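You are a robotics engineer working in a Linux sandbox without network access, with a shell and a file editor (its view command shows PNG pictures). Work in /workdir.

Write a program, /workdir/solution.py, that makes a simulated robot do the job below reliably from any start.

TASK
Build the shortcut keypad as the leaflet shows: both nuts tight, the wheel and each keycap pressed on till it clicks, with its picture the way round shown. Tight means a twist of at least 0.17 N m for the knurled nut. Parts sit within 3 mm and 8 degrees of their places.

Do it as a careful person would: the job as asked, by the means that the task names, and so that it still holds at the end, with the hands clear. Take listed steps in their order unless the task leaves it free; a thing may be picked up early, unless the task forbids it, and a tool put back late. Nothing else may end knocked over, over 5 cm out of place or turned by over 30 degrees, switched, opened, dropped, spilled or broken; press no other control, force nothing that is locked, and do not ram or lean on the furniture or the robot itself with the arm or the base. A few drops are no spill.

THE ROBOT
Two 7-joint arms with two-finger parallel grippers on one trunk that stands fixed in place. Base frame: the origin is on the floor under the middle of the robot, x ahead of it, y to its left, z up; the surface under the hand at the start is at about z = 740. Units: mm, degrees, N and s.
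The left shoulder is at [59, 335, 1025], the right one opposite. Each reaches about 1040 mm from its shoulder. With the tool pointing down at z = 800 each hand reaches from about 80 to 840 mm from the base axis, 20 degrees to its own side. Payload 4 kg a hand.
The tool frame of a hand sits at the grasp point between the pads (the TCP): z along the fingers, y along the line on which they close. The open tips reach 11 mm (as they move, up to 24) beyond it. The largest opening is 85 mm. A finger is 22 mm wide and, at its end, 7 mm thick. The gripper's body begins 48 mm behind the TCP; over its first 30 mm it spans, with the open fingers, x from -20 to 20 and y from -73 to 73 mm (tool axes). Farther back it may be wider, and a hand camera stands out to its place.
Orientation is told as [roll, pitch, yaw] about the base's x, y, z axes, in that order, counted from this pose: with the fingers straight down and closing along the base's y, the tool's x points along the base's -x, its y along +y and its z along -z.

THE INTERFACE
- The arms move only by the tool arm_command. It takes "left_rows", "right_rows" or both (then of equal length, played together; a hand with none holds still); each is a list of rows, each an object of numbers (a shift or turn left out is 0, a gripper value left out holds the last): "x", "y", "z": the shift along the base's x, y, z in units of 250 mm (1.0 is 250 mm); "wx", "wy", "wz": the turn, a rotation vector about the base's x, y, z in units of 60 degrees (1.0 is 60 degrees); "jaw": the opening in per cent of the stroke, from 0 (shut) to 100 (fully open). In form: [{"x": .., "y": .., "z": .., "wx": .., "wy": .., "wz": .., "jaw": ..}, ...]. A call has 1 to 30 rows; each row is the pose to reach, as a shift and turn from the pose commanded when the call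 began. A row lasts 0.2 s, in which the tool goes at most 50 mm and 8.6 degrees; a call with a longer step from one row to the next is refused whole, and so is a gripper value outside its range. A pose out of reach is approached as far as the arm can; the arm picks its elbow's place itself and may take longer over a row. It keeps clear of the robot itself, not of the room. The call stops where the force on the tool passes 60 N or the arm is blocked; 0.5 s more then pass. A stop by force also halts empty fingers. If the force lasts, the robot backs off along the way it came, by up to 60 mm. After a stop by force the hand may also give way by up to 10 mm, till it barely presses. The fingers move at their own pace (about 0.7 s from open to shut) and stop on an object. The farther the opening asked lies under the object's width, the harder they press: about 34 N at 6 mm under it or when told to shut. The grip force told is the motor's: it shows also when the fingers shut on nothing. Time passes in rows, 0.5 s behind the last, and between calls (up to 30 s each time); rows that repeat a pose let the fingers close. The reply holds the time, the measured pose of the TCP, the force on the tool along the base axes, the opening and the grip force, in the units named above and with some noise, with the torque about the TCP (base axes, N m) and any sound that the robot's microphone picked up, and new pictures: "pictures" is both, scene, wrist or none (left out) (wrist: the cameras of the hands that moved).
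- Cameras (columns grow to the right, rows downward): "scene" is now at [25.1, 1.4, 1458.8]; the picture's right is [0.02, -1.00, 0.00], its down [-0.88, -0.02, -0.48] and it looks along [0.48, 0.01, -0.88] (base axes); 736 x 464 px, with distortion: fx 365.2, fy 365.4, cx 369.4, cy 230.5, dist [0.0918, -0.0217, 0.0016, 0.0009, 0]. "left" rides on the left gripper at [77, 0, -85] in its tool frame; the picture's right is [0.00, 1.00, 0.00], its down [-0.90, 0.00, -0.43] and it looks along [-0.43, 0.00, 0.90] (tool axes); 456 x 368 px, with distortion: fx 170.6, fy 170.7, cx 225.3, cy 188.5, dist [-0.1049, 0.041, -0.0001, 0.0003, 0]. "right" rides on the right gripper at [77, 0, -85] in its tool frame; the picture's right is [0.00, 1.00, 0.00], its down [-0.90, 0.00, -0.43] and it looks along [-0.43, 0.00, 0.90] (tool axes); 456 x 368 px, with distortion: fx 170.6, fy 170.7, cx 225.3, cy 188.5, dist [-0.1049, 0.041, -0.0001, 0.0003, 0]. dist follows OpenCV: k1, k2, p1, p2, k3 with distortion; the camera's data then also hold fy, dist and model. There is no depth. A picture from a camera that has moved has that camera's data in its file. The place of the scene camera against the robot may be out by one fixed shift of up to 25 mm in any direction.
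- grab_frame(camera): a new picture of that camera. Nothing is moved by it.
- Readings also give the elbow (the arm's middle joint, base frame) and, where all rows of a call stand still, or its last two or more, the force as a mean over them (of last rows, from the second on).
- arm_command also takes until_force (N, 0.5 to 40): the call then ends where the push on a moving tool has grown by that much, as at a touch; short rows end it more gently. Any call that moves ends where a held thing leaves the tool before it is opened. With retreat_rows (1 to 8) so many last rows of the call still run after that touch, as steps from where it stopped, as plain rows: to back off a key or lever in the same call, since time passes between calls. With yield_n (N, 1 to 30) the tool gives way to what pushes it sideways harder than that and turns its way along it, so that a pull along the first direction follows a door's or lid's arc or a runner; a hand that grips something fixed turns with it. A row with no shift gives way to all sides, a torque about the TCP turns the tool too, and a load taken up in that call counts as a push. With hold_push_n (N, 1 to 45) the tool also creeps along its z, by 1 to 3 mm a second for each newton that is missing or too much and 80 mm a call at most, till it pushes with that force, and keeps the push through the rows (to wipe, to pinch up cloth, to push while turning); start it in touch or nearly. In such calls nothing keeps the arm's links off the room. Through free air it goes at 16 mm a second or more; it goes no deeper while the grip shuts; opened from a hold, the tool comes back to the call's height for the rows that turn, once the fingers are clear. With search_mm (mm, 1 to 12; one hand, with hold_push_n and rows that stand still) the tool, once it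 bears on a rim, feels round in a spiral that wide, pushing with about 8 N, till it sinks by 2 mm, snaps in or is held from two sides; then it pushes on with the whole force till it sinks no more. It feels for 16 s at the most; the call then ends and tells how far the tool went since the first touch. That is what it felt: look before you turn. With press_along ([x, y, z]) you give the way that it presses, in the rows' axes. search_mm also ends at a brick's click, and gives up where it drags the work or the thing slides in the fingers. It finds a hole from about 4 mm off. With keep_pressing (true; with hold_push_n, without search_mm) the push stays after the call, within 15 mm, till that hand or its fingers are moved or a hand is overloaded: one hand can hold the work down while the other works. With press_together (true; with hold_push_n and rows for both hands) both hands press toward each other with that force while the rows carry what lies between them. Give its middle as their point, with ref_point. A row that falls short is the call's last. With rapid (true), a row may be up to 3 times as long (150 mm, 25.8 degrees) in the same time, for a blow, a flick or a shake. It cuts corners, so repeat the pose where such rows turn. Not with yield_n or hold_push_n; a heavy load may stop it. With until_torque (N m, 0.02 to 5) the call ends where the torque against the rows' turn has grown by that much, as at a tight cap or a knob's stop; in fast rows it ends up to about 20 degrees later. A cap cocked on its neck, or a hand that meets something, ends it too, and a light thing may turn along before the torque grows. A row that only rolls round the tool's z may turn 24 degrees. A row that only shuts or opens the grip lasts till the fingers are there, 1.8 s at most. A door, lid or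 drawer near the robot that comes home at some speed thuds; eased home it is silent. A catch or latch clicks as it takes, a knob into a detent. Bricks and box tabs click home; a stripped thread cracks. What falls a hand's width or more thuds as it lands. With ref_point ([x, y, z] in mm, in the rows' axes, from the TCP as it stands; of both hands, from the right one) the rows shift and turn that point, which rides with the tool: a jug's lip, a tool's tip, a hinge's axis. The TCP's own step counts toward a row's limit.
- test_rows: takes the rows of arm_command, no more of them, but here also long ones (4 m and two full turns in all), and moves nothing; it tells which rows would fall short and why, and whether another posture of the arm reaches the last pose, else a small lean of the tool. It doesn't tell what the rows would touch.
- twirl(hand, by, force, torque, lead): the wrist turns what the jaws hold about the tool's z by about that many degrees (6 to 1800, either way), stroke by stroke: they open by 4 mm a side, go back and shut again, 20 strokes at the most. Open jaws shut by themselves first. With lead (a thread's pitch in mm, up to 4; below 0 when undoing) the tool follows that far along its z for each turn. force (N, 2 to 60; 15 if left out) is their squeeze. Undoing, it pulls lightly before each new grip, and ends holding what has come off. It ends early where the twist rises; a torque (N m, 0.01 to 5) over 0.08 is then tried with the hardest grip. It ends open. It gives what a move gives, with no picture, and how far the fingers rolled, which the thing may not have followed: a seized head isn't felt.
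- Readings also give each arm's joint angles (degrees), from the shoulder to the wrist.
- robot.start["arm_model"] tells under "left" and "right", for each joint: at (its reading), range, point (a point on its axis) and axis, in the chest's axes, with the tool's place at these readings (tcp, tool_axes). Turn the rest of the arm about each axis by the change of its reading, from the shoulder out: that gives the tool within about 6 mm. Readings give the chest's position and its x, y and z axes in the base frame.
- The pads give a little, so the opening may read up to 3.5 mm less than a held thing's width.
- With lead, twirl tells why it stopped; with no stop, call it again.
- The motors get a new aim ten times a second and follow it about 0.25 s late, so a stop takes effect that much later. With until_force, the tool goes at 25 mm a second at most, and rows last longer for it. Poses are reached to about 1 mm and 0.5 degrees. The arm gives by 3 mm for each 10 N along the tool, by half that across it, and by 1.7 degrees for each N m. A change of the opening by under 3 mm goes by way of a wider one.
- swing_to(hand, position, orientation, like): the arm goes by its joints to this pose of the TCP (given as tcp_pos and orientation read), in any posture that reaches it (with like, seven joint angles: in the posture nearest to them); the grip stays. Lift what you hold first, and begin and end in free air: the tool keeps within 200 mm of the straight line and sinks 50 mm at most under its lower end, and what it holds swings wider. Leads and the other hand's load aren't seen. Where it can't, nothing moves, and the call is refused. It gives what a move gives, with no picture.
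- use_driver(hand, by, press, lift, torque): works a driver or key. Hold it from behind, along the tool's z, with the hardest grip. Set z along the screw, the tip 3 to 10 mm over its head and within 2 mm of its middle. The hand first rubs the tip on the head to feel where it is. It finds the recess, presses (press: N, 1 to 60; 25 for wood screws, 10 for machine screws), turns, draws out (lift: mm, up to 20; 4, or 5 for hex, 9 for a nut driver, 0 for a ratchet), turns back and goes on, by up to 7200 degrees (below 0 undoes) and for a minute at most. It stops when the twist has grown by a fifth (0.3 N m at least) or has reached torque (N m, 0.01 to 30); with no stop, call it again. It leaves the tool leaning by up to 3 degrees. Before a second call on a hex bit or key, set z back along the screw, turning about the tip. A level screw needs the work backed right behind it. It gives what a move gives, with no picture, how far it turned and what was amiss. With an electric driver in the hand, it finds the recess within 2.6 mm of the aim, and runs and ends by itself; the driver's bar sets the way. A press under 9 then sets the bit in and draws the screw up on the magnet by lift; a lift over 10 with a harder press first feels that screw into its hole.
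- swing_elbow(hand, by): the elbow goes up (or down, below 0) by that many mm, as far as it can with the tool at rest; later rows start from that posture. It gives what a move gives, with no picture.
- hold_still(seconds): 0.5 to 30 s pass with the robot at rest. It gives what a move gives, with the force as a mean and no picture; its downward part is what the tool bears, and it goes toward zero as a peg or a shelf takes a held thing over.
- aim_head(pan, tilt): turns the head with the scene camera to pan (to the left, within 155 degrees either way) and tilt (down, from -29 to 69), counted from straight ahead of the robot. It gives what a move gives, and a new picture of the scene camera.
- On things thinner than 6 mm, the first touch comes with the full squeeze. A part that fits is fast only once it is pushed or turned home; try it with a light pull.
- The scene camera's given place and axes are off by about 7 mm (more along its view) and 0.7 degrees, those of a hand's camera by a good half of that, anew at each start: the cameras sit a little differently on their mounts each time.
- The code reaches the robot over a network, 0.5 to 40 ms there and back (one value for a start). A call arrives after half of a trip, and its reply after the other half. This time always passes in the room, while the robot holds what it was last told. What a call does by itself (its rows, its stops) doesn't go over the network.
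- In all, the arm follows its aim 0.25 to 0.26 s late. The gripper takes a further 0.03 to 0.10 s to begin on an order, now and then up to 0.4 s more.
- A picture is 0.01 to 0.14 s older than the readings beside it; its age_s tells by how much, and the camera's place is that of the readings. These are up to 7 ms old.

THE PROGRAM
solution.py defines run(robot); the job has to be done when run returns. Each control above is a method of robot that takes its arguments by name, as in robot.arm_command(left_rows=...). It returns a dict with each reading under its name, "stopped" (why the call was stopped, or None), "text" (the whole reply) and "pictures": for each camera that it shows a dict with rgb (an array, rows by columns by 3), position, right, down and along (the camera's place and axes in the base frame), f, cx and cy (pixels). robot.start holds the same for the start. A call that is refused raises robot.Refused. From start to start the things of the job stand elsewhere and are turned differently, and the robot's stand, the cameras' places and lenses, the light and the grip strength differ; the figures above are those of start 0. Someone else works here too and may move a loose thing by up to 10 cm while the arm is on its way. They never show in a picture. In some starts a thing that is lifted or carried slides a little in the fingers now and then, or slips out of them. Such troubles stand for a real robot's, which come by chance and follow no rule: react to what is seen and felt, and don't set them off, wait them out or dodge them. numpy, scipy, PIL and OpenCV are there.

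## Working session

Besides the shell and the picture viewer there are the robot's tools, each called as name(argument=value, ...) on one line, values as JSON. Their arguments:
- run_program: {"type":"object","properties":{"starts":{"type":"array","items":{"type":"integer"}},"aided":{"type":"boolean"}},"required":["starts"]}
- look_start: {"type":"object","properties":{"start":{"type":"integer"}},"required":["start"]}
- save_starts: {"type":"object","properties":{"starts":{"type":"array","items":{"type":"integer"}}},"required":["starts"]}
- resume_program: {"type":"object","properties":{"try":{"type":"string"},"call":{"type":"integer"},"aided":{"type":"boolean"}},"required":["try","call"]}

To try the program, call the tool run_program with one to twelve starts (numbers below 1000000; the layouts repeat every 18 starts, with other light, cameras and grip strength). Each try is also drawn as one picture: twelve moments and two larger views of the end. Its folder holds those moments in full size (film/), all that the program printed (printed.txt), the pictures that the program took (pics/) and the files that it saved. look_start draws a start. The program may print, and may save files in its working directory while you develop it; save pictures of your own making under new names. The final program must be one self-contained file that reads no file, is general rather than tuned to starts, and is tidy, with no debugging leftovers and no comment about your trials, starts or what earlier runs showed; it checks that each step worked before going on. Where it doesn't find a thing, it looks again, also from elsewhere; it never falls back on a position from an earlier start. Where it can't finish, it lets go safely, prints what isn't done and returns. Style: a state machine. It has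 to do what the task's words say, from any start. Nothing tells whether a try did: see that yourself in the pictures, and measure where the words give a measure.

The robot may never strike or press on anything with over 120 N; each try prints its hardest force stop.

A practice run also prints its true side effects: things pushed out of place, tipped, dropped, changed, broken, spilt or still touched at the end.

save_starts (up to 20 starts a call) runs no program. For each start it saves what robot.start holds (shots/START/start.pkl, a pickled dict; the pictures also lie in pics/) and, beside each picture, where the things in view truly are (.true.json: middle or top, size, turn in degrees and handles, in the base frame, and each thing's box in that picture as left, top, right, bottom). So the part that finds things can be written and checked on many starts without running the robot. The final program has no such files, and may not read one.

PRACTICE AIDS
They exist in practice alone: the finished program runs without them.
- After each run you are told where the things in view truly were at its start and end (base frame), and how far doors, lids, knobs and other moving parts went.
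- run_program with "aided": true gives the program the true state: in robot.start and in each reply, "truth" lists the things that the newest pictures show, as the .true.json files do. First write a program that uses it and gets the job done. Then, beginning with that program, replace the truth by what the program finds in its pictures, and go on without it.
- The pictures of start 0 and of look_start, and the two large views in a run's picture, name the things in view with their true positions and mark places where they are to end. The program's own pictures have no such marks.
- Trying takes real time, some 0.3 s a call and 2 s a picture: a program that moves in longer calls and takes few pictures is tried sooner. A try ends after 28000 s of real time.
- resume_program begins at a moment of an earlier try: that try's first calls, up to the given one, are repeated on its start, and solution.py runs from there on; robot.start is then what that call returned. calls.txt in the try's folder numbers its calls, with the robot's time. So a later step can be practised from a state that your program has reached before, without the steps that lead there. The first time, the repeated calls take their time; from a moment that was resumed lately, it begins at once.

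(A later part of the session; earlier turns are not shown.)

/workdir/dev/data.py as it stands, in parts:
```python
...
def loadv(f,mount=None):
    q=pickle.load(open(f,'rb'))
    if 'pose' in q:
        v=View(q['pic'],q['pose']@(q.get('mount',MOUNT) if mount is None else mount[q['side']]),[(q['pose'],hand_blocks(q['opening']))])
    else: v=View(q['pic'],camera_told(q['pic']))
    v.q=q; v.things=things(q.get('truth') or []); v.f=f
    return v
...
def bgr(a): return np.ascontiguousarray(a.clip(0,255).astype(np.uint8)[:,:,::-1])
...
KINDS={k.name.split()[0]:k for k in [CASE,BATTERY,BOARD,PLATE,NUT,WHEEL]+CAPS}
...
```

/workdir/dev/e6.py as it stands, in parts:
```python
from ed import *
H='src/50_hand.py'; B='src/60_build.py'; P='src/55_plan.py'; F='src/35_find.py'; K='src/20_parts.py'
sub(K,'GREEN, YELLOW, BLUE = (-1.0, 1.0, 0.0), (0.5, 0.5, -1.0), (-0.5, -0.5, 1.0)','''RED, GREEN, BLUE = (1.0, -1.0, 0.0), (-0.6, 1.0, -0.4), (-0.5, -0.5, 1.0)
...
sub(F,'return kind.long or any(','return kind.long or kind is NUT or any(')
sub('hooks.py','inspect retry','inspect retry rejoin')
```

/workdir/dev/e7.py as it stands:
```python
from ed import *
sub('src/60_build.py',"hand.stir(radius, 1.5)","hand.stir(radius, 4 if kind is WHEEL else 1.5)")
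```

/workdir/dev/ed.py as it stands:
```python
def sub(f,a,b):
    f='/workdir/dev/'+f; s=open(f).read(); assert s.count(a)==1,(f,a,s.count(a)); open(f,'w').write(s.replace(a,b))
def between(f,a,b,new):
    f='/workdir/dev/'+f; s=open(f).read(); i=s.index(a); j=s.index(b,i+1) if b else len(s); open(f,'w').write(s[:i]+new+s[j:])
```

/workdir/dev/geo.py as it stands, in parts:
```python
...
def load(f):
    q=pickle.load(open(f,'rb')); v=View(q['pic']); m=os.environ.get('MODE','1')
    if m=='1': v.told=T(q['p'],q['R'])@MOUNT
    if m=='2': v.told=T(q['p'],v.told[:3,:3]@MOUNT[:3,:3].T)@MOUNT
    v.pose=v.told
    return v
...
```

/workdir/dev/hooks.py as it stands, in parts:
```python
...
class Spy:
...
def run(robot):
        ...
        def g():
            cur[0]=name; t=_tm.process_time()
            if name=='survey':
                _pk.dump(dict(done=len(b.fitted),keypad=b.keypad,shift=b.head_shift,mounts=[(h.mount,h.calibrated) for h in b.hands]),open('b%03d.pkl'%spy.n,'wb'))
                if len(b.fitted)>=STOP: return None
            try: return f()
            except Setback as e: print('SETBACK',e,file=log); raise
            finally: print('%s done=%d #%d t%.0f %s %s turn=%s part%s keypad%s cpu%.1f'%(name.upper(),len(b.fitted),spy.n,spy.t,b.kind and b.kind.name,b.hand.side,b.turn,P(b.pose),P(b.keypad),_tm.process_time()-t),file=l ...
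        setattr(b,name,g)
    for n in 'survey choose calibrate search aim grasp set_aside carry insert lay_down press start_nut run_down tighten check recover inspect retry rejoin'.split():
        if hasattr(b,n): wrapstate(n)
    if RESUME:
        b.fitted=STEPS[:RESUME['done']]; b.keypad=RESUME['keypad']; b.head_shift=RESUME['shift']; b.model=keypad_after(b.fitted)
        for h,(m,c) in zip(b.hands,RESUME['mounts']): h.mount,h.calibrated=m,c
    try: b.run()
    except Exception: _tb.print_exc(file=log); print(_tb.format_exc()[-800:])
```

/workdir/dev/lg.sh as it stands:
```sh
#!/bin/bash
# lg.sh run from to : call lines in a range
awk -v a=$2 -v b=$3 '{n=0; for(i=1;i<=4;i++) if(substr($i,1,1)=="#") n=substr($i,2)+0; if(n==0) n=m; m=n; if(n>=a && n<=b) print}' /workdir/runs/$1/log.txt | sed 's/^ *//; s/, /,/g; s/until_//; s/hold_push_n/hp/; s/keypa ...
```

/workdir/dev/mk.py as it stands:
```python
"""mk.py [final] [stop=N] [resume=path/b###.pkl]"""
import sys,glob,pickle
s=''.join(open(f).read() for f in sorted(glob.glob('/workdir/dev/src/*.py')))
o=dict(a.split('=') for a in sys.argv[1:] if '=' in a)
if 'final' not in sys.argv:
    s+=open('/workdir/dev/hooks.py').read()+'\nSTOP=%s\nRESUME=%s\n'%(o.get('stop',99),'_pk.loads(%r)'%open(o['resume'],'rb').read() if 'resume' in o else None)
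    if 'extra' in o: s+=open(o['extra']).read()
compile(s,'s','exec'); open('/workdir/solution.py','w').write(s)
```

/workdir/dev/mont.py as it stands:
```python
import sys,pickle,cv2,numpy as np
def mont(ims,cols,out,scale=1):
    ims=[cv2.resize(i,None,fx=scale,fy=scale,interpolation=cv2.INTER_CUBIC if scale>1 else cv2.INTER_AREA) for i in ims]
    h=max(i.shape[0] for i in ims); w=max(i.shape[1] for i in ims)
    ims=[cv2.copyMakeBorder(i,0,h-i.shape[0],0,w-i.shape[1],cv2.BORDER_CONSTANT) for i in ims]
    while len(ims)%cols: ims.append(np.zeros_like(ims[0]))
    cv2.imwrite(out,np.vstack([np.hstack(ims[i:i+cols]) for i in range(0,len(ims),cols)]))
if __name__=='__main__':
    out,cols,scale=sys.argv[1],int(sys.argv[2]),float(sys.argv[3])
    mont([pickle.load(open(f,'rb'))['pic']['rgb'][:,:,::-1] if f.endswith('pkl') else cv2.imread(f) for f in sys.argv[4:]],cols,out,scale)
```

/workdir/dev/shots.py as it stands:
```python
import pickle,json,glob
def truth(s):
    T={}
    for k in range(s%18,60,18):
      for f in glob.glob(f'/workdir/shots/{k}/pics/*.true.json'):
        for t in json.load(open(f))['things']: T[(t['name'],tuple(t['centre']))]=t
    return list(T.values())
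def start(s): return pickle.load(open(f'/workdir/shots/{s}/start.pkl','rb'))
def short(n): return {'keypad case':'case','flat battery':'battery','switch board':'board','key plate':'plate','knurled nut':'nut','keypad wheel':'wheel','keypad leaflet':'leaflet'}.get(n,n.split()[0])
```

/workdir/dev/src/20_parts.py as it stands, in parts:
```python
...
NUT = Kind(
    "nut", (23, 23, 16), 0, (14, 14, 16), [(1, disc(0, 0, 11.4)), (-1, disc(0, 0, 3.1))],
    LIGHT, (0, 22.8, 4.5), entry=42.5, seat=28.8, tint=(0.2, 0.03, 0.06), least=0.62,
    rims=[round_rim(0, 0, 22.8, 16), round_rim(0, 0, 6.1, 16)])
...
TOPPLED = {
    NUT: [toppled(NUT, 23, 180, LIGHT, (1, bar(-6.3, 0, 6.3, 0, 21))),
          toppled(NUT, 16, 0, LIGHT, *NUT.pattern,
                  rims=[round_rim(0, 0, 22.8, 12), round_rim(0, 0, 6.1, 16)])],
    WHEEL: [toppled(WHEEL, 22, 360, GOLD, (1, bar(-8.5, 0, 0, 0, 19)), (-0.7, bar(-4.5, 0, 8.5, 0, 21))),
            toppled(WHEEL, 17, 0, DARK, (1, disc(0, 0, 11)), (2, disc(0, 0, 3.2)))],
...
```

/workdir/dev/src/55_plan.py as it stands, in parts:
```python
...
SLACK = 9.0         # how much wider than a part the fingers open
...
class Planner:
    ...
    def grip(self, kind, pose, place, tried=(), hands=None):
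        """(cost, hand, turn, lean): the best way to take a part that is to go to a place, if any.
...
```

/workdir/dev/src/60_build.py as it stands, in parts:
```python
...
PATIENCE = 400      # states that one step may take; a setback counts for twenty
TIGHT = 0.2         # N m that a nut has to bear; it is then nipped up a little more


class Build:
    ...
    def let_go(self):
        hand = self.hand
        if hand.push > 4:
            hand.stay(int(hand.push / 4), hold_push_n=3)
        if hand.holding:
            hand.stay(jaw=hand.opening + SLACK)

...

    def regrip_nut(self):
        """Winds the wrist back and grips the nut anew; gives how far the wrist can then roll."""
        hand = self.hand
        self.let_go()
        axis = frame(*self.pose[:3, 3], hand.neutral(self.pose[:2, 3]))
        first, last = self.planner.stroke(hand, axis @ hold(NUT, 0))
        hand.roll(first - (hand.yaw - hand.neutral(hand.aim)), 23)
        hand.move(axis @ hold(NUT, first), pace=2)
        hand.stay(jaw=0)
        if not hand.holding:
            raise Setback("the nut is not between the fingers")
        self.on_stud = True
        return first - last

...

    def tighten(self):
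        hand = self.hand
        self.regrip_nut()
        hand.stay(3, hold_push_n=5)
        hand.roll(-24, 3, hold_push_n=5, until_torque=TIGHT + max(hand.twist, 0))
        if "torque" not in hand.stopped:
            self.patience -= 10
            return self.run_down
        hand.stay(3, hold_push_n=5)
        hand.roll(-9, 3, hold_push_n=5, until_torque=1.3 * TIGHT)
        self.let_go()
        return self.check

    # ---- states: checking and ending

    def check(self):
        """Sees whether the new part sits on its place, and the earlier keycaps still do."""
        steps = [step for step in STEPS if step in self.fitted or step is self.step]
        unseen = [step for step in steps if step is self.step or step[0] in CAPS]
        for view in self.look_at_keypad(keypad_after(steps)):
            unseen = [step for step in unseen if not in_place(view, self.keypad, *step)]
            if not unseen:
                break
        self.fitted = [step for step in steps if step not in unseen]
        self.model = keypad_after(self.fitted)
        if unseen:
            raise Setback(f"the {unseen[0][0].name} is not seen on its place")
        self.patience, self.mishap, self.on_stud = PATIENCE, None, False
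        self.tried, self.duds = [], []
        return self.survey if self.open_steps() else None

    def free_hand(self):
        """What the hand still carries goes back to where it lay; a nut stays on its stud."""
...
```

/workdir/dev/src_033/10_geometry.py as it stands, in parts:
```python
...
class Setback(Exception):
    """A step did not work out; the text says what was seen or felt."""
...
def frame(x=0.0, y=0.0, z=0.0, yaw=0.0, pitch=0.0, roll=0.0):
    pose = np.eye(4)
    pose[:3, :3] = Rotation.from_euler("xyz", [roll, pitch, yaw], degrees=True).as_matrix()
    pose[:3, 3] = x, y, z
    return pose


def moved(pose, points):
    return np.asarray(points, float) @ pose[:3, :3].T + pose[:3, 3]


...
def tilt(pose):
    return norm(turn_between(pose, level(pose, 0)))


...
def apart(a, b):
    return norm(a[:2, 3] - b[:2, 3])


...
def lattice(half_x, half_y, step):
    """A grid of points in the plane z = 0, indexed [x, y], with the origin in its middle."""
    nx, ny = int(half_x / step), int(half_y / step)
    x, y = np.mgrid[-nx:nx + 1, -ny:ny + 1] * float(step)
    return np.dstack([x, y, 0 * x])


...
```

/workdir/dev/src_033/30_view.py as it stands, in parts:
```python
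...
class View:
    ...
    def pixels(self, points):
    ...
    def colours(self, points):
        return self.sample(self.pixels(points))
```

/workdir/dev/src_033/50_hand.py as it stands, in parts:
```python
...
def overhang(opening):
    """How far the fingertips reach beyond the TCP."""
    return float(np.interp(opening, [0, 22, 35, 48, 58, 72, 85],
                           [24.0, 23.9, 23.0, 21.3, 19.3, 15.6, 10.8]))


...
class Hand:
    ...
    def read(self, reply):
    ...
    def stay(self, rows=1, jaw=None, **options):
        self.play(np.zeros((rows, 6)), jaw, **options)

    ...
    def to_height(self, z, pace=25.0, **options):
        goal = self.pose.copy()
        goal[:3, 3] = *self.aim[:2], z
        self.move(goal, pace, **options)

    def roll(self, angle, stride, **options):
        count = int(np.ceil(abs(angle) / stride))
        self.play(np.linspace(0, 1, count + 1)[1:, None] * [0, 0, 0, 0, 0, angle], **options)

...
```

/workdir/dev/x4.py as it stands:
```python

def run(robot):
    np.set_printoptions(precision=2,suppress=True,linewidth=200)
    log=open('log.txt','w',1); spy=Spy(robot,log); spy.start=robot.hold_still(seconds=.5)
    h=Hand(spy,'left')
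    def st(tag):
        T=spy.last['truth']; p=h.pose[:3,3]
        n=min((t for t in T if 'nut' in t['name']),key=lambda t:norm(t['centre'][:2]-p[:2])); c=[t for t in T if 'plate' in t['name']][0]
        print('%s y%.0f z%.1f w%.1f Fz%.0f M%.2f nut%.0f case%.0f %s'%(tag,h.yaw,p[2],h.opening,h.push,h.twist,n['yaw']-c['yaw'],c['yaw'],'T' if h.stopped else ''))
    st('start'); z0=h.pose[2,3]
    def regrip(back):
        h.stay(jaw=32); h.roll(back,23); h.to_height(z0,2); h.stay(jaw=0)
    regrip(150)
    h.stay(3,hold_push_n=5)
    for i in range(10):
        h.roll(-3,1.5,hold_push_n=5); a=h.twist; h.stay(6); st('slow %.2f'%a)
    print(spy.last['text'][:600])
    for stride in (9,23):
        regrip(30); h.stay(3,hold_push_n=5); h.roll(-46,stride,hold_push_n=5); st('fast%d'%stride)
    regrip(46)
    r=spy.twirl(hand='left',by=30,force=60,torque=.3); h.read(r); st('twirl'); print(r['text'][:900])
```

```bash
cd /workdir/dev; python3 - <<'E'
s=open('x4.py').read(); s=s[:s.index("    regrip(150)")]
s+='''    regrip(150)
    h.stay(3,hold_push_n=5); h.roll(60,6,hold_push_n=5); st('undone')
    for t in (.05,.08,.11,.14,.17,.2,.23):
        regrip(8); h.stay(3,hold_push_n=5); a=h.twist; h.roll(-30,1,hold_push_n=5,until_torque=t)
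        if not h.stopped and t<.1: h.roll(-30,1,hold_push_n=5,until_torque=t)
        st('t=%.2f from %.2f'%(t,a))
    for stride,t in ((3,.2),(6,.2),(9,.2),(9,.23),(15,.23),(23,.23),(23,.26),(23,.3)):
        regrip(220-h.yaw+.1); h.stay(3,hold_push_n=5); h.roll(-60,stride,hold_push_n=5,until_torque=t); st('fast%d %.2f'%(stride,t))
    h.stay(jaw=32); h.to_height(z0+20,5); h.roll(220-h.yaw+.1,23); h.stay(jaw=12); h.to_height(z0+8,1,until_force=3)
    for f in (15,25,35):
        h.stay(10,hold_push_n=f); h.roll(-20,2,hold_push_n=f,until_torque=.3); st('top%d'%f)
'''
open('x4.py','w').write(s)
E
python3 mk.py extra=x4.py
```

```text
(no output)
```

resume_program(try="034_start39", call=348, aided=true)

```text
start 39: the program ran to its end; ended at 819 s after 109 calls; force stops 0; side effects: kp nut0 is still touched; picture: runs/036_start39/film.png
truly, at the start (base frame, mm): keypad case middle [265.0, -28.0, 761.0], turned 96.0 degrees; flat battery middle [436.0, 108.0, 746.0], turned -67.0 degrees; switch board middle [355.0, 277.0, 751.0], turned 137.0 degrees; key plate middle [556.0, 277.0, 744.0], turned -84.0 degrees; knurled nut middle [494.0, 132.0, 748.0], turned 60.0 degrees; knurled nut middle [443.0, -57.0, 748.0], turned 17.0 degrees; red keycap middle [353.0, -17.0, 746.0], turned -15.0 degrees; green keycap middle [278.0, -254.0, 746.0], turned -172.0 degrees; yellow keycap middle [362.0, -156.0, 746.0], turned -75.0 degrees; blue keycap middle [398.0, 12.0, 746.0], turned -127.0 degrees; white keycap middle [544.0, -93.0, 746.0], turned -91.0 degrees; black keycap middle [414.0, -305.0, 746.0], turned -24.0 degrees; orange keycap middle [485.0, -97.0, 746.0], turned -119.0 degrees; purple keycap middle [577.0, 91.0, 746.0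], turned 63.0 degrees; keypad wheel middle [507.0, -34.0, 748.0], turned -13.0 degrees; keypad leaflet middle [749.0, 3.0, 873.0], turned -81.0 degrees
truly, at the end (base frame, mm): keypad case middle [265.0, -29.0, 761.0], turned 98.0 degrees; switch board middle [265.0, -29.0, 770.0], turned 98.0 degrees; key plate middle [265.0, -29.0, 765.0], turned 98.0 degrees; knurled nut middle [254.0, 53.0, 777.0], turned 106.0 degrees; knurled nut middle [276.0, -111.0, 777.0], turned 64.0 degrees; red keycap middle [353.0, -17.0, 746.0], turned -15.0 degrees; green keycap middle [278.0, -254.0, 746.0], turned -172.0 degrees; yellow keycap middle [362.0, -156.0, 746.0], turned -75.0 degrees; blue keycap middle [398.0, 12.0, 746.0], turned -127.0 degrees; white keycap middle [544.0, -93.0, 746.0], turned -91.0 degrees; black keycap middle [414.0, -305.0, 746.0], turned -24.0 degrees; orange keycap middle [485.0, -97.0, 746.0], turned -119.0 degrees; purple keycap middle [577.0, 91.0, 746.0], turned 63.0 degrees; keypad wheel middle [507.0, -34.0, 748.0], turned -13.0 degrees; putty eraser middle [398.0, -560.0, 749.0], turned -98.0 degrees; pastels middle [498.0, -550.0, 750.0], turned -84.0 degrees
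start y72 z57.7 w22.5 Fz-0 M0.00 nut21 case97 
undone y282 z59.1 w22.4 Fz6 M-0.02 nut81 case97 
t=0.05 from -0.02 y236 z58.1 w22.2 Fz1 M-0.05 nut32 case97 T
t=0.08 from 0.01 y236 z56.9 w22.4 Fz-1 M-0.09 nut31 case97 T
t=0.11 from 0.02 y229 z57.1 w22.6 Fz0 M0.02 nut25 case97 T
t=0.14 from -0.02 y224 z57.0 w22.0 Fz0 M-0.09 nut21 case97 T
t=0.17 from -0.02 y218 z57.6 w22.5 Fz-1 M-0.05 nut17 case97 T
t=0.20 from -0.04 y215 z57.0 w22.2 Fz-1 M-0.07 nut14 case97 T
t=0.23 from -0.04 y211 z57.0 w22.3 Fz1 M0.00 nut12 case97 T
fast3 0.20 y212 z56.6 w22.7 Fz-0 M-0.10 nut12 case97 T
fast6 0.20 y211 z57.4 w22.3 Fz-0 M0.05 nut11 case97 T
fast9 0.20 y208 z57.8 w22.6 Fz-0 M0.03 nut11 case97 T
fast9 0.23 y178 z55.3 w22.2 Fz0 M0.03 nut10 case97 T
fast15 0.23 y180 z55.9 w22.5 Fz1 M0.02 nut9 case98 T
fast23 0.23 y177 z55.2 w22.7 Fz-1 M0.07 nut9 case98 T
fast23 0.26 y160 z53.2 w22.6 Fz-0 M0.06 nut9 case98 
fast23 0.30 y160 z53.6 w23.0 Fz-0 M0.05 nut9 case98 
top15 y201 z69.1 w12.2 Fz15 M0.09 nut9 case98 
top25 y180 z69.2 w12.7 Fz26 M0.19 nut9 case98 
top35 y161 z69.1 w12.7 Fz34 M0.20 nut8 case98
```

```bash
cd /workdir/dev; python3 - <<'E'
from ed import *
f='src/60_build.py'
sub(f,'''TIGHT = 0.2         # N m that a nut has to bear; it is then nipped up a little more
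''','''TWISTS = (0.19, 0.2, 0.22, 0.25)    # N m tried on a nut in turn; weak fingers slip at the higher ones
''')
sub(f,'''    def regrip_nut(self):
        """Winds the wrist back and grips the nut anew; gives how far the wrist can then roll."""''','''    def regrip_nut(self, spare=0):
        """Winds the wrist back, all but a spare angle, and grips anew; gives how far it can then roll."""''')
sub(f,'''        hand.roll(first - (hand.yaw''','''        first -= spare
        hand.roll(first - (hand.yaw''')
between(f,'''    def tighten(self):''','''    # ---- states: checking''','''    def tighten(self):
        """Turns the nut slowly until it bears one twist after another, on other knurls each time."""
        hand, tight = self.hand, False
        for count, twist in enumerate(TWISTS):
            self.regrip_nut(7 * count)
            preload = []
            for _ in range(3):
                hand.stay(hold_push_n=5)
                preload.append(hand.twist)
            hand.roll(-24, 1, hold_push_n=5, until_torque=twist - min(float(np.mean(preload)), 0))
            tight |= "torque" in hand.stopped
        self.let_go()
        self.patience -= 20
        return self.feel_nut if tight else self.run_down

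    def feel_nut(self):
        """Feels for the nut's top. One that is tight above its seat has jammed, and is eased back."""
        hand = self.hand
        top = NUT.seat + NUT.size[2] + overhang(12)
        hand.to_height(top + 18)
        hand.stay(jaw=12)
        hand.to_height(top - 4, pace=1.5, until_force=3)
        error = hand.pose[2, 3] - top
        hand.to_height(top + 18)
        if abs(error) < 2.5:
            return self.check
        hand.stay(jaw=NUT.grip[1] + SLACK)
        self.regrip_nut(60)
        hand.roll(60, 6, hold_push_n=5)
        raise Setback("the nut is not down on its seat")

''')
f='src/50_hand.py'
sub(f,"count = int(np.ceil(abs(angle) / stride))","count = max(int(np.ceil(abs(angle) / stride)), 1)")
sub('hooks.py','retry rejoin','retry rejoin feel_nut')
E
ls ../runs/034_start39/b*.pkl | tr '\n' ' '; grep -E "^SURVEY done=[345]" ../runs/034_start39/log.txt | cut -c1-40
```

```text
../runs/034_start39/b000.pkl ../runs/034_start39/b015.pkl ../runs/034_start39/b017.pkl ../runs/034_start39/b049.pkl ../runs/034_start39/b063.pkl ../runs/034_start39/b093.pkl ../runs/034_start39/b105.pkl ../runs/034_start39/b118.pkl ../runs/034_start39/b144.pkl ../runs/034_start39/b266.pkl ../runs/034_start39/b524.pkl ../runs/034_start39/b553.pkl ../runs/034_start39/b567.pkl ../runs/034_start39/b569.pkl ../runs/034_start39/b585.pkl ../runs/034_start39/b603.pkl ../runs/034_start39/b632.pkl ../runs/034_start39/b661.pkl ../runs/034_start39/b689.pkl ../runs/034_start39/b717.pkl ../runs/034_start39/b746.pkl ../runs/034_start39/b774.pkl ../runs/034_start39/b802.pkl SURVEY done=3 #146 t274 plate left turn=
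SURVEY done=4 #268 t492 nut left turn=30
SURVEY done=5 #526 t843 nut left turn=30
```

```bash
cd /workdir/dev; python3 mk.py; cat > tight.sh <<'E'
#!/bin/bash
for r in /workdir/runs/$1; do echo -n "${r##*_}: "; grep -E "n24 hold_push_n=5 until_torque|^TIGHTEN" $r/log.txt | sed -E 's/^TIGHTEN.*/||/; s/.*until_torque=0(\.[0-9]{1,2}).* w([0-9.]+) .*M\[[^]]*\](.*)\|.* y([-0-9]+) tilt.* (g[0-9]+)/\1:\4:\5:\3/; s/:[^:]*hand\):.*/T/; s/: *$/-/' | tr '\n' ' '; grep -B2 "^FEEL_NUT" $r/log.txt | grep until_force | sed -E 's/.*-> [-0-9.]+ [-0-9.]+ ([0-9.]+).*/top\1/' | tr '\n' ' '; echo; done
E
chmod +x tight.sh
```

```text
(no output)
```

run_program(starts=[39,43,45,46], aided=true)

```text
start 39: the program ran to its end; ended at 1440 s after 735 calls; force stops 0; side effects: none; picture: runs/037_start39/film.png
truly, at the start (base frame, mm): keypad case middle [265.0, -28.0, 761.0], turned 96.0 degrees; flat battery middle [436.0, 108.0, 746.0], turned -67.0 degrees; switch board middle [355.0, 277.0, 751.0], turned 137.0 degrees; key plate middle [556.0, 277.0, 744.0], turned -84.0 degrees; knurled nut middle [494.0, 132.0, 748.0], turned 60.0 degrees; knurled nut middle [443.0, -57.0, 748.0], turned 17.0 degrees; red keycap middle [353.0, -17.0, 746.0], turned -15.0 degrees; green keycap middle [278.0, -254.0, 746.0], turned -172.0 degrees; yellow keycap middle [362.0, -156.0, 746.0], turned -75.0 degrees; blue keycap middle [398.0, 12.0, 746.0], turned -127.0 degrees; white keycap middle [544.0, -93.0, 746.0], turned -91.0 degrees; black keycap middle [414.0, -305.0, 746.0], turned -24.0 degrees; orange keycap middle [485.0, -97.0, 746.0], turned -119.0 degrees; purple keycap middle [577.0, 91.0, 746.0], turned 63.0 degrees; keypad wheel middle [507.0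, -34.0, 748.0], turned -13.0 degrees; keypad leaflet middle [749.0, 3.0, 873.0], turned -81.0 degrees
truly, at the end (base frame, mm): keypad case middle [264.0, -30.0, 761.0], turned 96.0 degrees; switch board middle [264.0, -31.0, 770.0], turned 96.0 degrees; key plate middle [264.0, -31.0, 765.0], turned 96.0 degrees; knurled nut middle [256.0, 52.0, 777.0], turned 102.0 degrees; knurled nut middle [273.0, -113.0, 777.0], turned 64.0 degrees; red keycap middle [252.0, -82.0, 779.0], turned 96.0 degrees; green keycap middle [250.0, -59.0, 779.0], turned 96.0 degrees; yellow keycap middle [362.0, -156.0, 746.0], turned -75.0 degrees; blue keycap middle [398.0, 12.0, 746.0], turned -127.0 degrees; white keycap middle [286.0, -79.0, 779.0], turned 96.0 degrees; black keycap middle [332.0, -8.0, 749.0], turned -73.0 degrees; orange keycap middle [485.0, -97.0, 746.0], turned -119.0 degrees; purple keycap middle [577.0, 91.0, 746.0], turned 63.0 degrees; keypad wheel middle [507.0, -34.0, 748.0], turned -13.0 degrees; putty eraser middle [398.0, -560.0, 749.0], turned -98.0 degrees; pastels middle [498.0, -550.0, 750.0], turned -84.0 degrees
setback: the fingers did not close on the board
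setback: the part slipped out of the fingers
setback: the part slipped out of the fingers
setback: the part slipped out of the fingers
setback: the part slipped out of the fingers
setback: the black keycap is out of reach
setback: the black keycap is out of reach
setback: the fingers did not close on the black keycap
setback: the black keycap is out of reach
setback: the fingers did not close on the black keycap
setback: the black keycap is out of reach
setback: the black keycap is out of reach
setback: the black keycap is out of reach
setback: the black keycap is out of reach
setback: the black keycap is out of reach
setback: the black keycap is out of reach
not done: black keycap, yellow keycap, orange keycap, blue keycap, purple keycap, wheel

start 43: the program ran to its end; ended at 1058 s after 617 calls; force stops 0; side effects: none; picture: runs/037_start43/film.png
truly, at the start (base frame, mm): keypad case middle [582.0, 70.0, 761.0], turned -162.0 degrees; flat battery middle [411.0, 235.0, 746.0], turned -30.0 degrees; switch board middle [511.0, 258.0, 751.0], turned -79.0 degrees; key plate middle [628.0, 315.0, 744.0], turned -91.0 degrees; knurled nut middle [613.0, 178.0, 748.0], turned -135.0 degrees; knurled nut middle [369.0, 109.0, 748.0], turned 65.0 degrees; red keycap middle [677.0, -47.0, 746.0], turned 116.0 degrees; green keycap middle [494.0, -80.0, 746.0], turned -94.0 degrees; yellow keycap middle [370.0, 173.0, 746.0], turned -116.0 degrees; blue keycap middle [432.0, 82.0, 746.0], turned 3.0 degrees; white keycap middle [634.0, -350.0, 746.0], turned -44.0 degrees; black keycap middle [400.0, -96.0, 746.0], turned 149.0 degrees; orange keycap middle [550.0, -367.0, 746.0], turned 9.0 degrees; purple keycap middle [628.0,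 -268.0, 746.0], turned 157.0 degrees; keypad wheel middle [418.0, 19.0, 748.0], turned 33.0 degrees; putty eraser middle [498.0, -510.0, 749.0], turned -98.0 degrees
truly, at the end (base frame, mm): keypad case middle [585.0, 69.0, 761.0], turned -162.0 degrees; switch board middle [586.0, 69.0, 770.0], turned -162.0 degrees; key plate middle [586.0, 68.0, 765.0], turned -162.0 degrees; knurled nut middle [506.0, 43.0, 777.0], turned 132.0 degrees; knurled nut middle [664.0, 94.0, 777.0], turned -144.0 degrees; red keycap middle [638.0, 68.0, 779.0], turned -162.0 degrees; green keycap middle [616.0, 61.0, 779.0], turned -162.0 degrees; yellow keycap middle [595.0, 54.0, 779.0], turned -161.0 degrees; blue keycap middle [573.0, 46.0, 779.0], turned -162.0 degrees; white keycap middle [628.0, 100.0, 779.0], turned -162.0 degrees; black keycap middle [606.0, 93.0, 779.0], turned -162.0 degrees; orange keycap middle [584.0, 86.0, 779.0], turned -162.0 degrees; purple keycap middle [562.0, 79.0, 779.0], turned -162.0 degrees; keypad wheel middle [539.0, 53.0, 779.0], turned 36.0 degrees; putty eraser middle [498.0, -510.0, 749.0], turned -98.0 degrees; pastels middle [598.0, -500.0, 750.0], turned -84.0 degrees
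the keypad is built

start 45: the program ran to its end; ended at 1129 s after 654 calls; force stops 0; side effects: none; picture: runs/037_start45/film.png
truly, at the start (base frame, mm): keypad case middle [486.0, 80.0, 761.0], turned 46.0 degrees; flat battery middle [271.0, 112.0, 746.0], turned 85.0 degrees; switch board middle [412.0, 285.0, 751.0], turned -99.0 degrees; key plate middle [562.0, 312.0, 744.0], turned -89.0 degrees; knurled nut middle [708.0, 309.0, 748.0], turned 5.0 degrees; knurled nut middle [326.0, 292.0, 748.0], turned -117.0 degrees; red keycap middle [429.0, -79.0, 746.0], turned 70.0 degrees; green keycap middle [497.0, -44.0, 746.0], turned 60.0 degrees; yellow keycap middle [359.0, -140.0, 746.0], turned -159.0 degrees; blue keycap middle [383.0, -84.0, 746.0], turned -108.0 degrees; white keycap middle [641.0, -210.0, 746.0], turned 126.0 degrees; black keycap middle [303.0, -97.0, 746.0], turned -83.0 degrees; orange keycap middle [350.0, -270.0, 746.0], turned 11.0 degrees; purple keycap middle [505.0, -117.0, 746.0], turned -180.0 degrees; keypad wheel middle [451.0, -249.0, 748.0], turned 29.0 degrees; keypad leaflet middle [735.0, 42.0, 873.0], turned -82.0 degrees
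truly, at the end (base frame, mm): keypad case middle [487.0, 77.0, 761.0], turned 46.0 degrees; switch board middle [487.0, 76.0, 770.0], turned -134.0 degrees; key plate middle [487.0, 76.0, 765.0], turned -134.0 degrees; knurled nut middle [429.0, 17.0, 777.0], turned 99.0 degrees; knurled nut middle [544.0, 137.0, 777.0], turned -179.0 degrees; red keycap middle [534.0, 101.0, 779.0], turned -133.0 degrees; green keycap middle [518.0, 84.0, 779.0], turned -133.0 degrees; yellow keycap middle [502.0, 67.0, 779.0], turned -133.0 degrees; blue keycap middle [486.0, 51.0, 779.0], turned -133.0 degrees; white keycap middle [509.0, 124.0, 779.0], turned -133.0 degrees; black keycap middle [493.0, 108.0, 779.0], turned -134.0 degrees; orange keycap middle [477.0, 91.0, 779.0], turned -134.0 degrees; purple keycap middle [462.0, 74.0, 779.0], turned -134.0 degrees; keypad wheel middle [453.0, 41.0, 779.0], turned -44.0 degrees; putty eraser middle [398.0, -510.0, 749.0], turned -98.0 degrees; pastels middle [498.0, -500.0, 750.0], turned -84.0 degrees
the keypad is built

start 46: the program ran to its end; ended at 1025 s after 608 calls; force stops 0; side effects: none; picture: runs/037_start46/film.png
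truly, at the start (base frame, mm): keypad case middle [467.0, 4.0, 761.0], turned -93.0 degrees; flat battery middle [350.0, 25.0, 746.0], turned -156.0 degrees; switch board middle [471.0, 241.0, 751.0], turned 91.0 degrees; key plate middle [596.0, 134.0, 744.0], turned 73.0 degrees; knurled nut middle [464.0, -154.0, 748.0], turned -160.0 degrees; knurled nut middle [585.0, -8.0, 748.0], turned 151.0 degrees; red keycap middle [547.0, -87.0, 746.0], turned 176.0 degrees; green keycap middle [435.0, -408.0, 746.0], turned -60.0 degrees; yellow keycap middle [536.0, -320.0, 746.0], turned -94.0 degrees; blue keycap middle [606.0, -326.0, 746.0], turned -42.0 degrees; white keycap middle [503.0, -232.0, 746.0], turned 52.0 degrees; black keycap middle [653.0, -58.0, 746.0], turned 26.0 degrees; orange keycap middle [354.0, -117.0, 746.0], turned 119.0 degrees; purple keycap middle [336.0, -38.0, 746.0], turned 179.0 degrees; keypad wheel middle [362.0, -157.0, 748.0], turned 87.0 degrees; keypad leaflet middle [799.0, -106.0, 873.0], turned -86.0 degrees
truly, at the end (base frame, mm): keypad case middle [468.0, 5.0, 761.0], turned -93.0 degrees; switch board middle [469.0, 5.0, 770.0], turned 87.0 degrees; key plate middle [469.0, 5.0, 765.0], turned 87.0 degrees; knurled nut middle [473.0, 88.0, 777.0], turned 58.0 degrees; knurled nut middle [464.0, -78.0, 777.0], turned -21.0 degrees; red keycap middle [449.0, -44.0, 779.0], turned 86.0 degrees; green keycap middle [450.0, -21.0, 779.0], turned 87.0 degrees; yellow keycap middle [451.0, 2.0, 779.0], turned 87.0 degrees; blue keycap middle [453.0, 25.0, 779.0], turned 86.0 degrees; white keycap middle [483.0, -46.0, 779.0], turned 87.0 degrees; black keycap middle [484.0, -23.0, 779.0], turned 87.0 degrees; orange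 keycap middle [485.0, 0.0, 779.0], turned 86.0 degrees; purple keycap middle [487.0, 23.0, 779.0], turned 86.0 degrees; keypad wheel middle [471.0, 54.0, 779.0], turned 23.0 degrees; putty eraser middle [448.0, -610.0, 749.0], turned -98.0 degrees; lid middle [700.0, 570.0, 908.0], turned -95.0 degrees
the keypad is built
```

```bash
cd /workdir/dev; ./tight.sh '037*'
```

```text
start39: .19:73:g20- .20:69:g20T .22:66:g20T .25:64:g20- || .19:112:g20- .2:108:g20T .22:104:g20- .27:103:g20- || top69.1 top69.1 
start43: .19:-141:g22T .21:-142:g22T .22:-143:g22- .25:-144:g22- || .2:138:g22T .22:136:g22T .24:134:g22- .25:132:g22- || top69.2 top69.0 
start45: .2:-173:g44T .2:-174:g44T .22:-178:g44T .26:-179:g43T || .19:105:g44T .23:101:g44T .22:101:g44T .25:99:g43T || top69.2 top69.0 
start46: .19:-14:g21T .2:-17:g21T .22:-18:g21T .27:-21:g21- || .19:64:g21T .22:60:g21T .22:59:g21T .25:58:g21T || top69.3 top69.3 
```

```bash
cd /workdir/dev; grep -E "^[A-Z]" ../runs/037_start39/log.txt | sed -n '/done=8/,$p' | grep -v -E "^(SURVEY|CHOOSE)" | sed 's/keypad(.*//; s/done=8//; s/keycap//; s/black//' | head -42; cat ttop.py
```

```text
CHECK  #485 t868 white  right turn=0 part(543.9 -92.1 0.0 y-90.0) 
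SEARCH  #490 t880   right turn=0 part(413.9 -304.6 0.0 y-24.0) 
AIM  #493 t884   right turn=180 part(414.4 -305.1 0.0 y-24.0) 
GRASP  #497 t890   right turn=180 part(414.4 -305.1 0.0 y-24.0) 
SETBACK the part slipped out of the fingers
CARRY  #499 t896   right turn=180 part(414.4 -305.1 0.0 y-24.0) 
SETBACK the part slipped out of the fingers
RECOVER  #500 t897   right turn=180 part(414.4 -305.1 0.0 y-24.0) 
RECOVER  #501 t898   right turn=180 part(414.4 -305.1 0.0 y-24.0) 
SEARCH  #507 t909   right turn=180 part(345.4 -88.2 0.0 y90.3) 
AIM  #510 t919   right turn=180 part(346.0 -88.2 0.0 y90.3) 
GRASP  #514 t930   right turn=180 part(346.0 -88.2 0.0 y90.3) 
SETBACK the part slipped out of the fingers
CARRY  #516 t933   right turn=180 part(346.0 -88.2 0.0 y90.3) 
SETBACK the part slipped out of the fingers
RECOVER  #517 t934   right turn=180 part(346.0 -88.2 0.0 y90.3) 
RECOVER  #518 t935   right turn=180 part(346.0 -88.2 0.0 y90.3) 
SEARCH  #524 t946   right turn=180 partNone 
SEARCH  #527 t955   right turn=180 part(323.7 -13.0 0.0 y-21.5) 
AIM  #530 t963   right turn=0 partNone 
SEARCH  #533 t972   right turn=0 partNone 
SEARCH  #536 t976   right turn=0 part(490.9 -81.6 0.0 y65.5) 
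AIM  #540 t985   left turn=0 partNone 
SEARCH  #544 t995   right turn=0 part(488.6 -533.9 0.0 y3.0) 
AIM  #547 t1000   right turn=0 partNone 
SEARCH  #550 t1005   right turn=0 part(492.8 -575.8 0.0 y7.0) 
SETBACK the   is out of reach
AIM  #550 t1005   right turn=0 part(492.8 -575.8 0.0 y7.0) 
RECOVER  #551 t1008   right turn=0 part(492.8 -575.8 0.0 y7.0) 
SEARCH  #556 t1016   right turn=0 part(493.1 -576.8 0.0 y-173.1) 
SETBACK the   is out of reach
AIM  #556 t1016   right turn=0 part(493.1 -576.8 0.0 y-173.1) 
RECOVER  #557 t1018   right turn=0 part(493.1 -576.8 0.0 y-173.1) 
SEARCH  #562 t1025   right turn=0 partNone 
SEARCH  #566 t1033   left turn=0 part(330.7 -13.2 0.0 y7.0) 
AIM  #569 t1040   left turn=0 part(332.1 -12.4 0.0 y9.5) 
SETBACK the fingers did not close on the  
GRASP  #574 t1052   left turn=0 part(332.1 -12.4 0.0 y9.5) 
RECOVER  #575 t1053   left turn=0 part(332.1 -12.4 0.0 y9.5) 
SEARCH  #582 t1065   right turn=0 partNone 
SEARCH  #585 t1072   right turn=0 part(322.7 -8.1 0.0 y-26.0) 
AIM  #588 t1079   right turn=0 partNone 
from data import *
import time
for r in sys.argv[1:]:
  for f in sorted(glob.glob('/workdir/runs/%s/v*.pkl'%r)):
    v=loadv(f); v.screens.append((v.q['keypad']@frame(z=6),keypad_after(STEPS[:v.q['done']]).blocks))
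    for t in v.q['truth']:
        n=short(t['name'])
        if n==v.q['kind'].split()[0] and v.q['state'] in('aim','search','survey') and KINDS[n] in TOPPLED and apart(frame(*t['centre']),v.q['pose'])<130:
            k=KINDS[n]; c=frame(*t['centre'][:2],0,t['yaw']+(0 if k in CAPS else 90)); t0=time.time()
            kk,p=find_fallen(v,k,v.q['pose']@frame(-40))
            got=None if kk is None else 90*([k]+TOPPLED[k]).index(kk)
            if got==0==t['tilt'] and apart(p,c)<2 and p[2,3]==0: continue
            print(f.split('/v')[-1][:3],'%-6s %3d'%(n,t['tilt']),'off %3d'%apart(c,v.q['pose']@frame(-77)),got,'' if kk is None else ((inv(c)@p)[:3,3],round(wrap(heading(inv(c)@p),kk.period or 1))),'%.1fs'%(time.time()-t0))
```

```bash
cd /workdir/dev; sed -i "s/v.q\['pose'\]@frame(-40))/v.q['pose']@frame(-40),v.q['keypad'])/" ttop.py; ./lg.sh 037_start39 515 518 200 | grep '^#'; cat > t3.py <<'E'
from data import *
ims=[]
for f in sorted(glob.glob('../runs/037_start39/v5[2-9]*.pkl')):
    v=loadv(f); T=[t for t in v.q['truth'] if 'black' in t['name']]
    if not T or apart(frame(*T[0]['centre']),v.q['pose'])>110: continue
    t=T[0]; print(f[-16:],t['centre'],t['yaw'],t['tilt'])
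    u=v.pixels(np.array(t['centre'])-[0,0,740]).astype(int); im=np.pad(bgr(v.rgb),((50,50),(50,50),(0,0)))[u[1]:u[1]+100,u[0]:u[0]+100]
    ims.append(cv2.resize(im,None,fx=2.2,fy=2.2,interpolation=cv2.INTER_CUBIC))
cv2.imwrite('/tmp/a.png',np.hstack(ims[:7]))
E
python3 t3.py
```

```text
#515 t932 r n4 -> 346.5 -88.2 54.0 y-90.0 w18.1 F[-0.8,0.0,-0.1] M[-0.03,0.0,0.02] | black [ 0.5 -0.8 -19. ] y89 tilt0 g19
#516 t933 r n4 -> 324.5 -44.6 53.8 y-84.4 w0.0 F[-0.7,0.1,0.3] M[0.01,-0.02,0.01] | black [ 9.5 28.6 -44.8] y-89 tilt90 g15
#517 t934 r n1 -> 324.5 -44.9 54.0 y-84.4 w0.0 F[0.2,0.0,-0.1] M[-0.03,0.03,0.0] w 1 (right hand): the held thing left the too | black [ 9.5 28.9 -45. ] y-89 tilt90 g15
#518 t935 r n1 -> 324.5 -44.9 54.0 y-84.4 w0.0 F[0.0,0.8,0.4] M[-0.02,0.01,0.01] | black [ 9.5 28.9 -45. ] y-89 tilt90 g15
/v524_search.pkl [334.0, -16.0, 749.0] -89.0 90
/v527_search.pkl [334.0, -16.0, 749.0] -89.0 90
t39/v530_aim.pkl [334.0, -16.0, 749.0] -89.0 90
/v566_search.pkl [334.0, -16.0, 749.0] -89.0 90
t39/v569_aim.pkl [334.0, -16.0, 749.0] -89.0 90
/v582_search.pkl [333.0, -11.0, 749.0] -81.0 90
/v585_search.pkl [333.0, -11.0, 749.0] -81.0 90
t39/v588_aim.pkl [333.0, -11.0, 749.0] -81.0 90
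```

View /tmp/a.png

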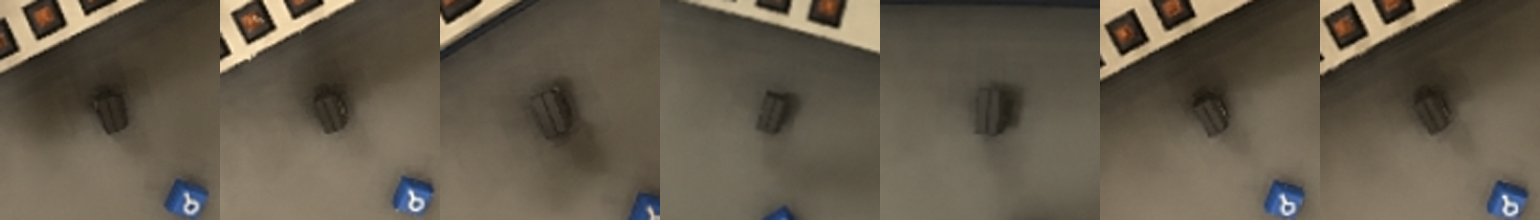

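```bash
cd /workdir/dev; cat > t3.py <<'E'
from data import *
rows=[];cnt={}
L=[]
for f in sorted(glob.glob('../runs/02[89]*/v*_[as]*.pkl')+glob.glob('../runs/03[0-37]*/v*_[as]*.pkl')):
    q=pickle.load(open(f,'rb'))
    for t in q['truth'] or []:
        n=short(t['name'])
        if n in KINDS and KINDS[n] in TOPPLED and t['tilt']>45 and apart(frame(*t['centre']),q['pose']@frame(-65))<70:
            L.append((f,n,t['tilt'],t['centre'],t['yaw'])); cnt[n,t['tilt']]=cnt.get((n,t['tilt']),0)+1
pickle.dump(L,open('top.pkl','wb')); print(cnt)
B=[l for l in L if l[1]=='black']; ims=[]
for f,n,ti,c,yaw in B[::max(len(B)//14,1)][:14]:
    v=loadv(f); P=moved(frame(*c[:2],18 if ti<120 else 12.6,yaw),lattice(22,22,.8)); rgb=v.colours(P)
    g=norm(np.gradient(np.log(rgb+8).mean(2)),axis=0)
    ims.append(np.vstack([bgr(rgb*110/np.median(rgb)),bgr(np.dstack([g*1500]*3))]))
cv2.imwrite('/tmp/a.png',cv2.resize(np.hstack(ims),None,fx=2,fy=2))
E
python3 t3.py
```

```text
{('green', 90): 16, ('green', 180): 4, ('wheel', 90): 6, ('wheel', 180): 2, ('nut', 90): 8, ('nut', 180): 4, ('white', 90): 8, ('white', 180): 6, ('black', 90): 27, ('black', 180): 16, ('white', 117): 2, ('red', 117): 2, ('red', 180): 2, ('red', 90): 2, ('yellow', 90): 2, ('orange', 90): 2, ('blue', 90): 6, ('blue', 180): 2, ('purple', 90): 2, ('purple', 180): 2}
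```

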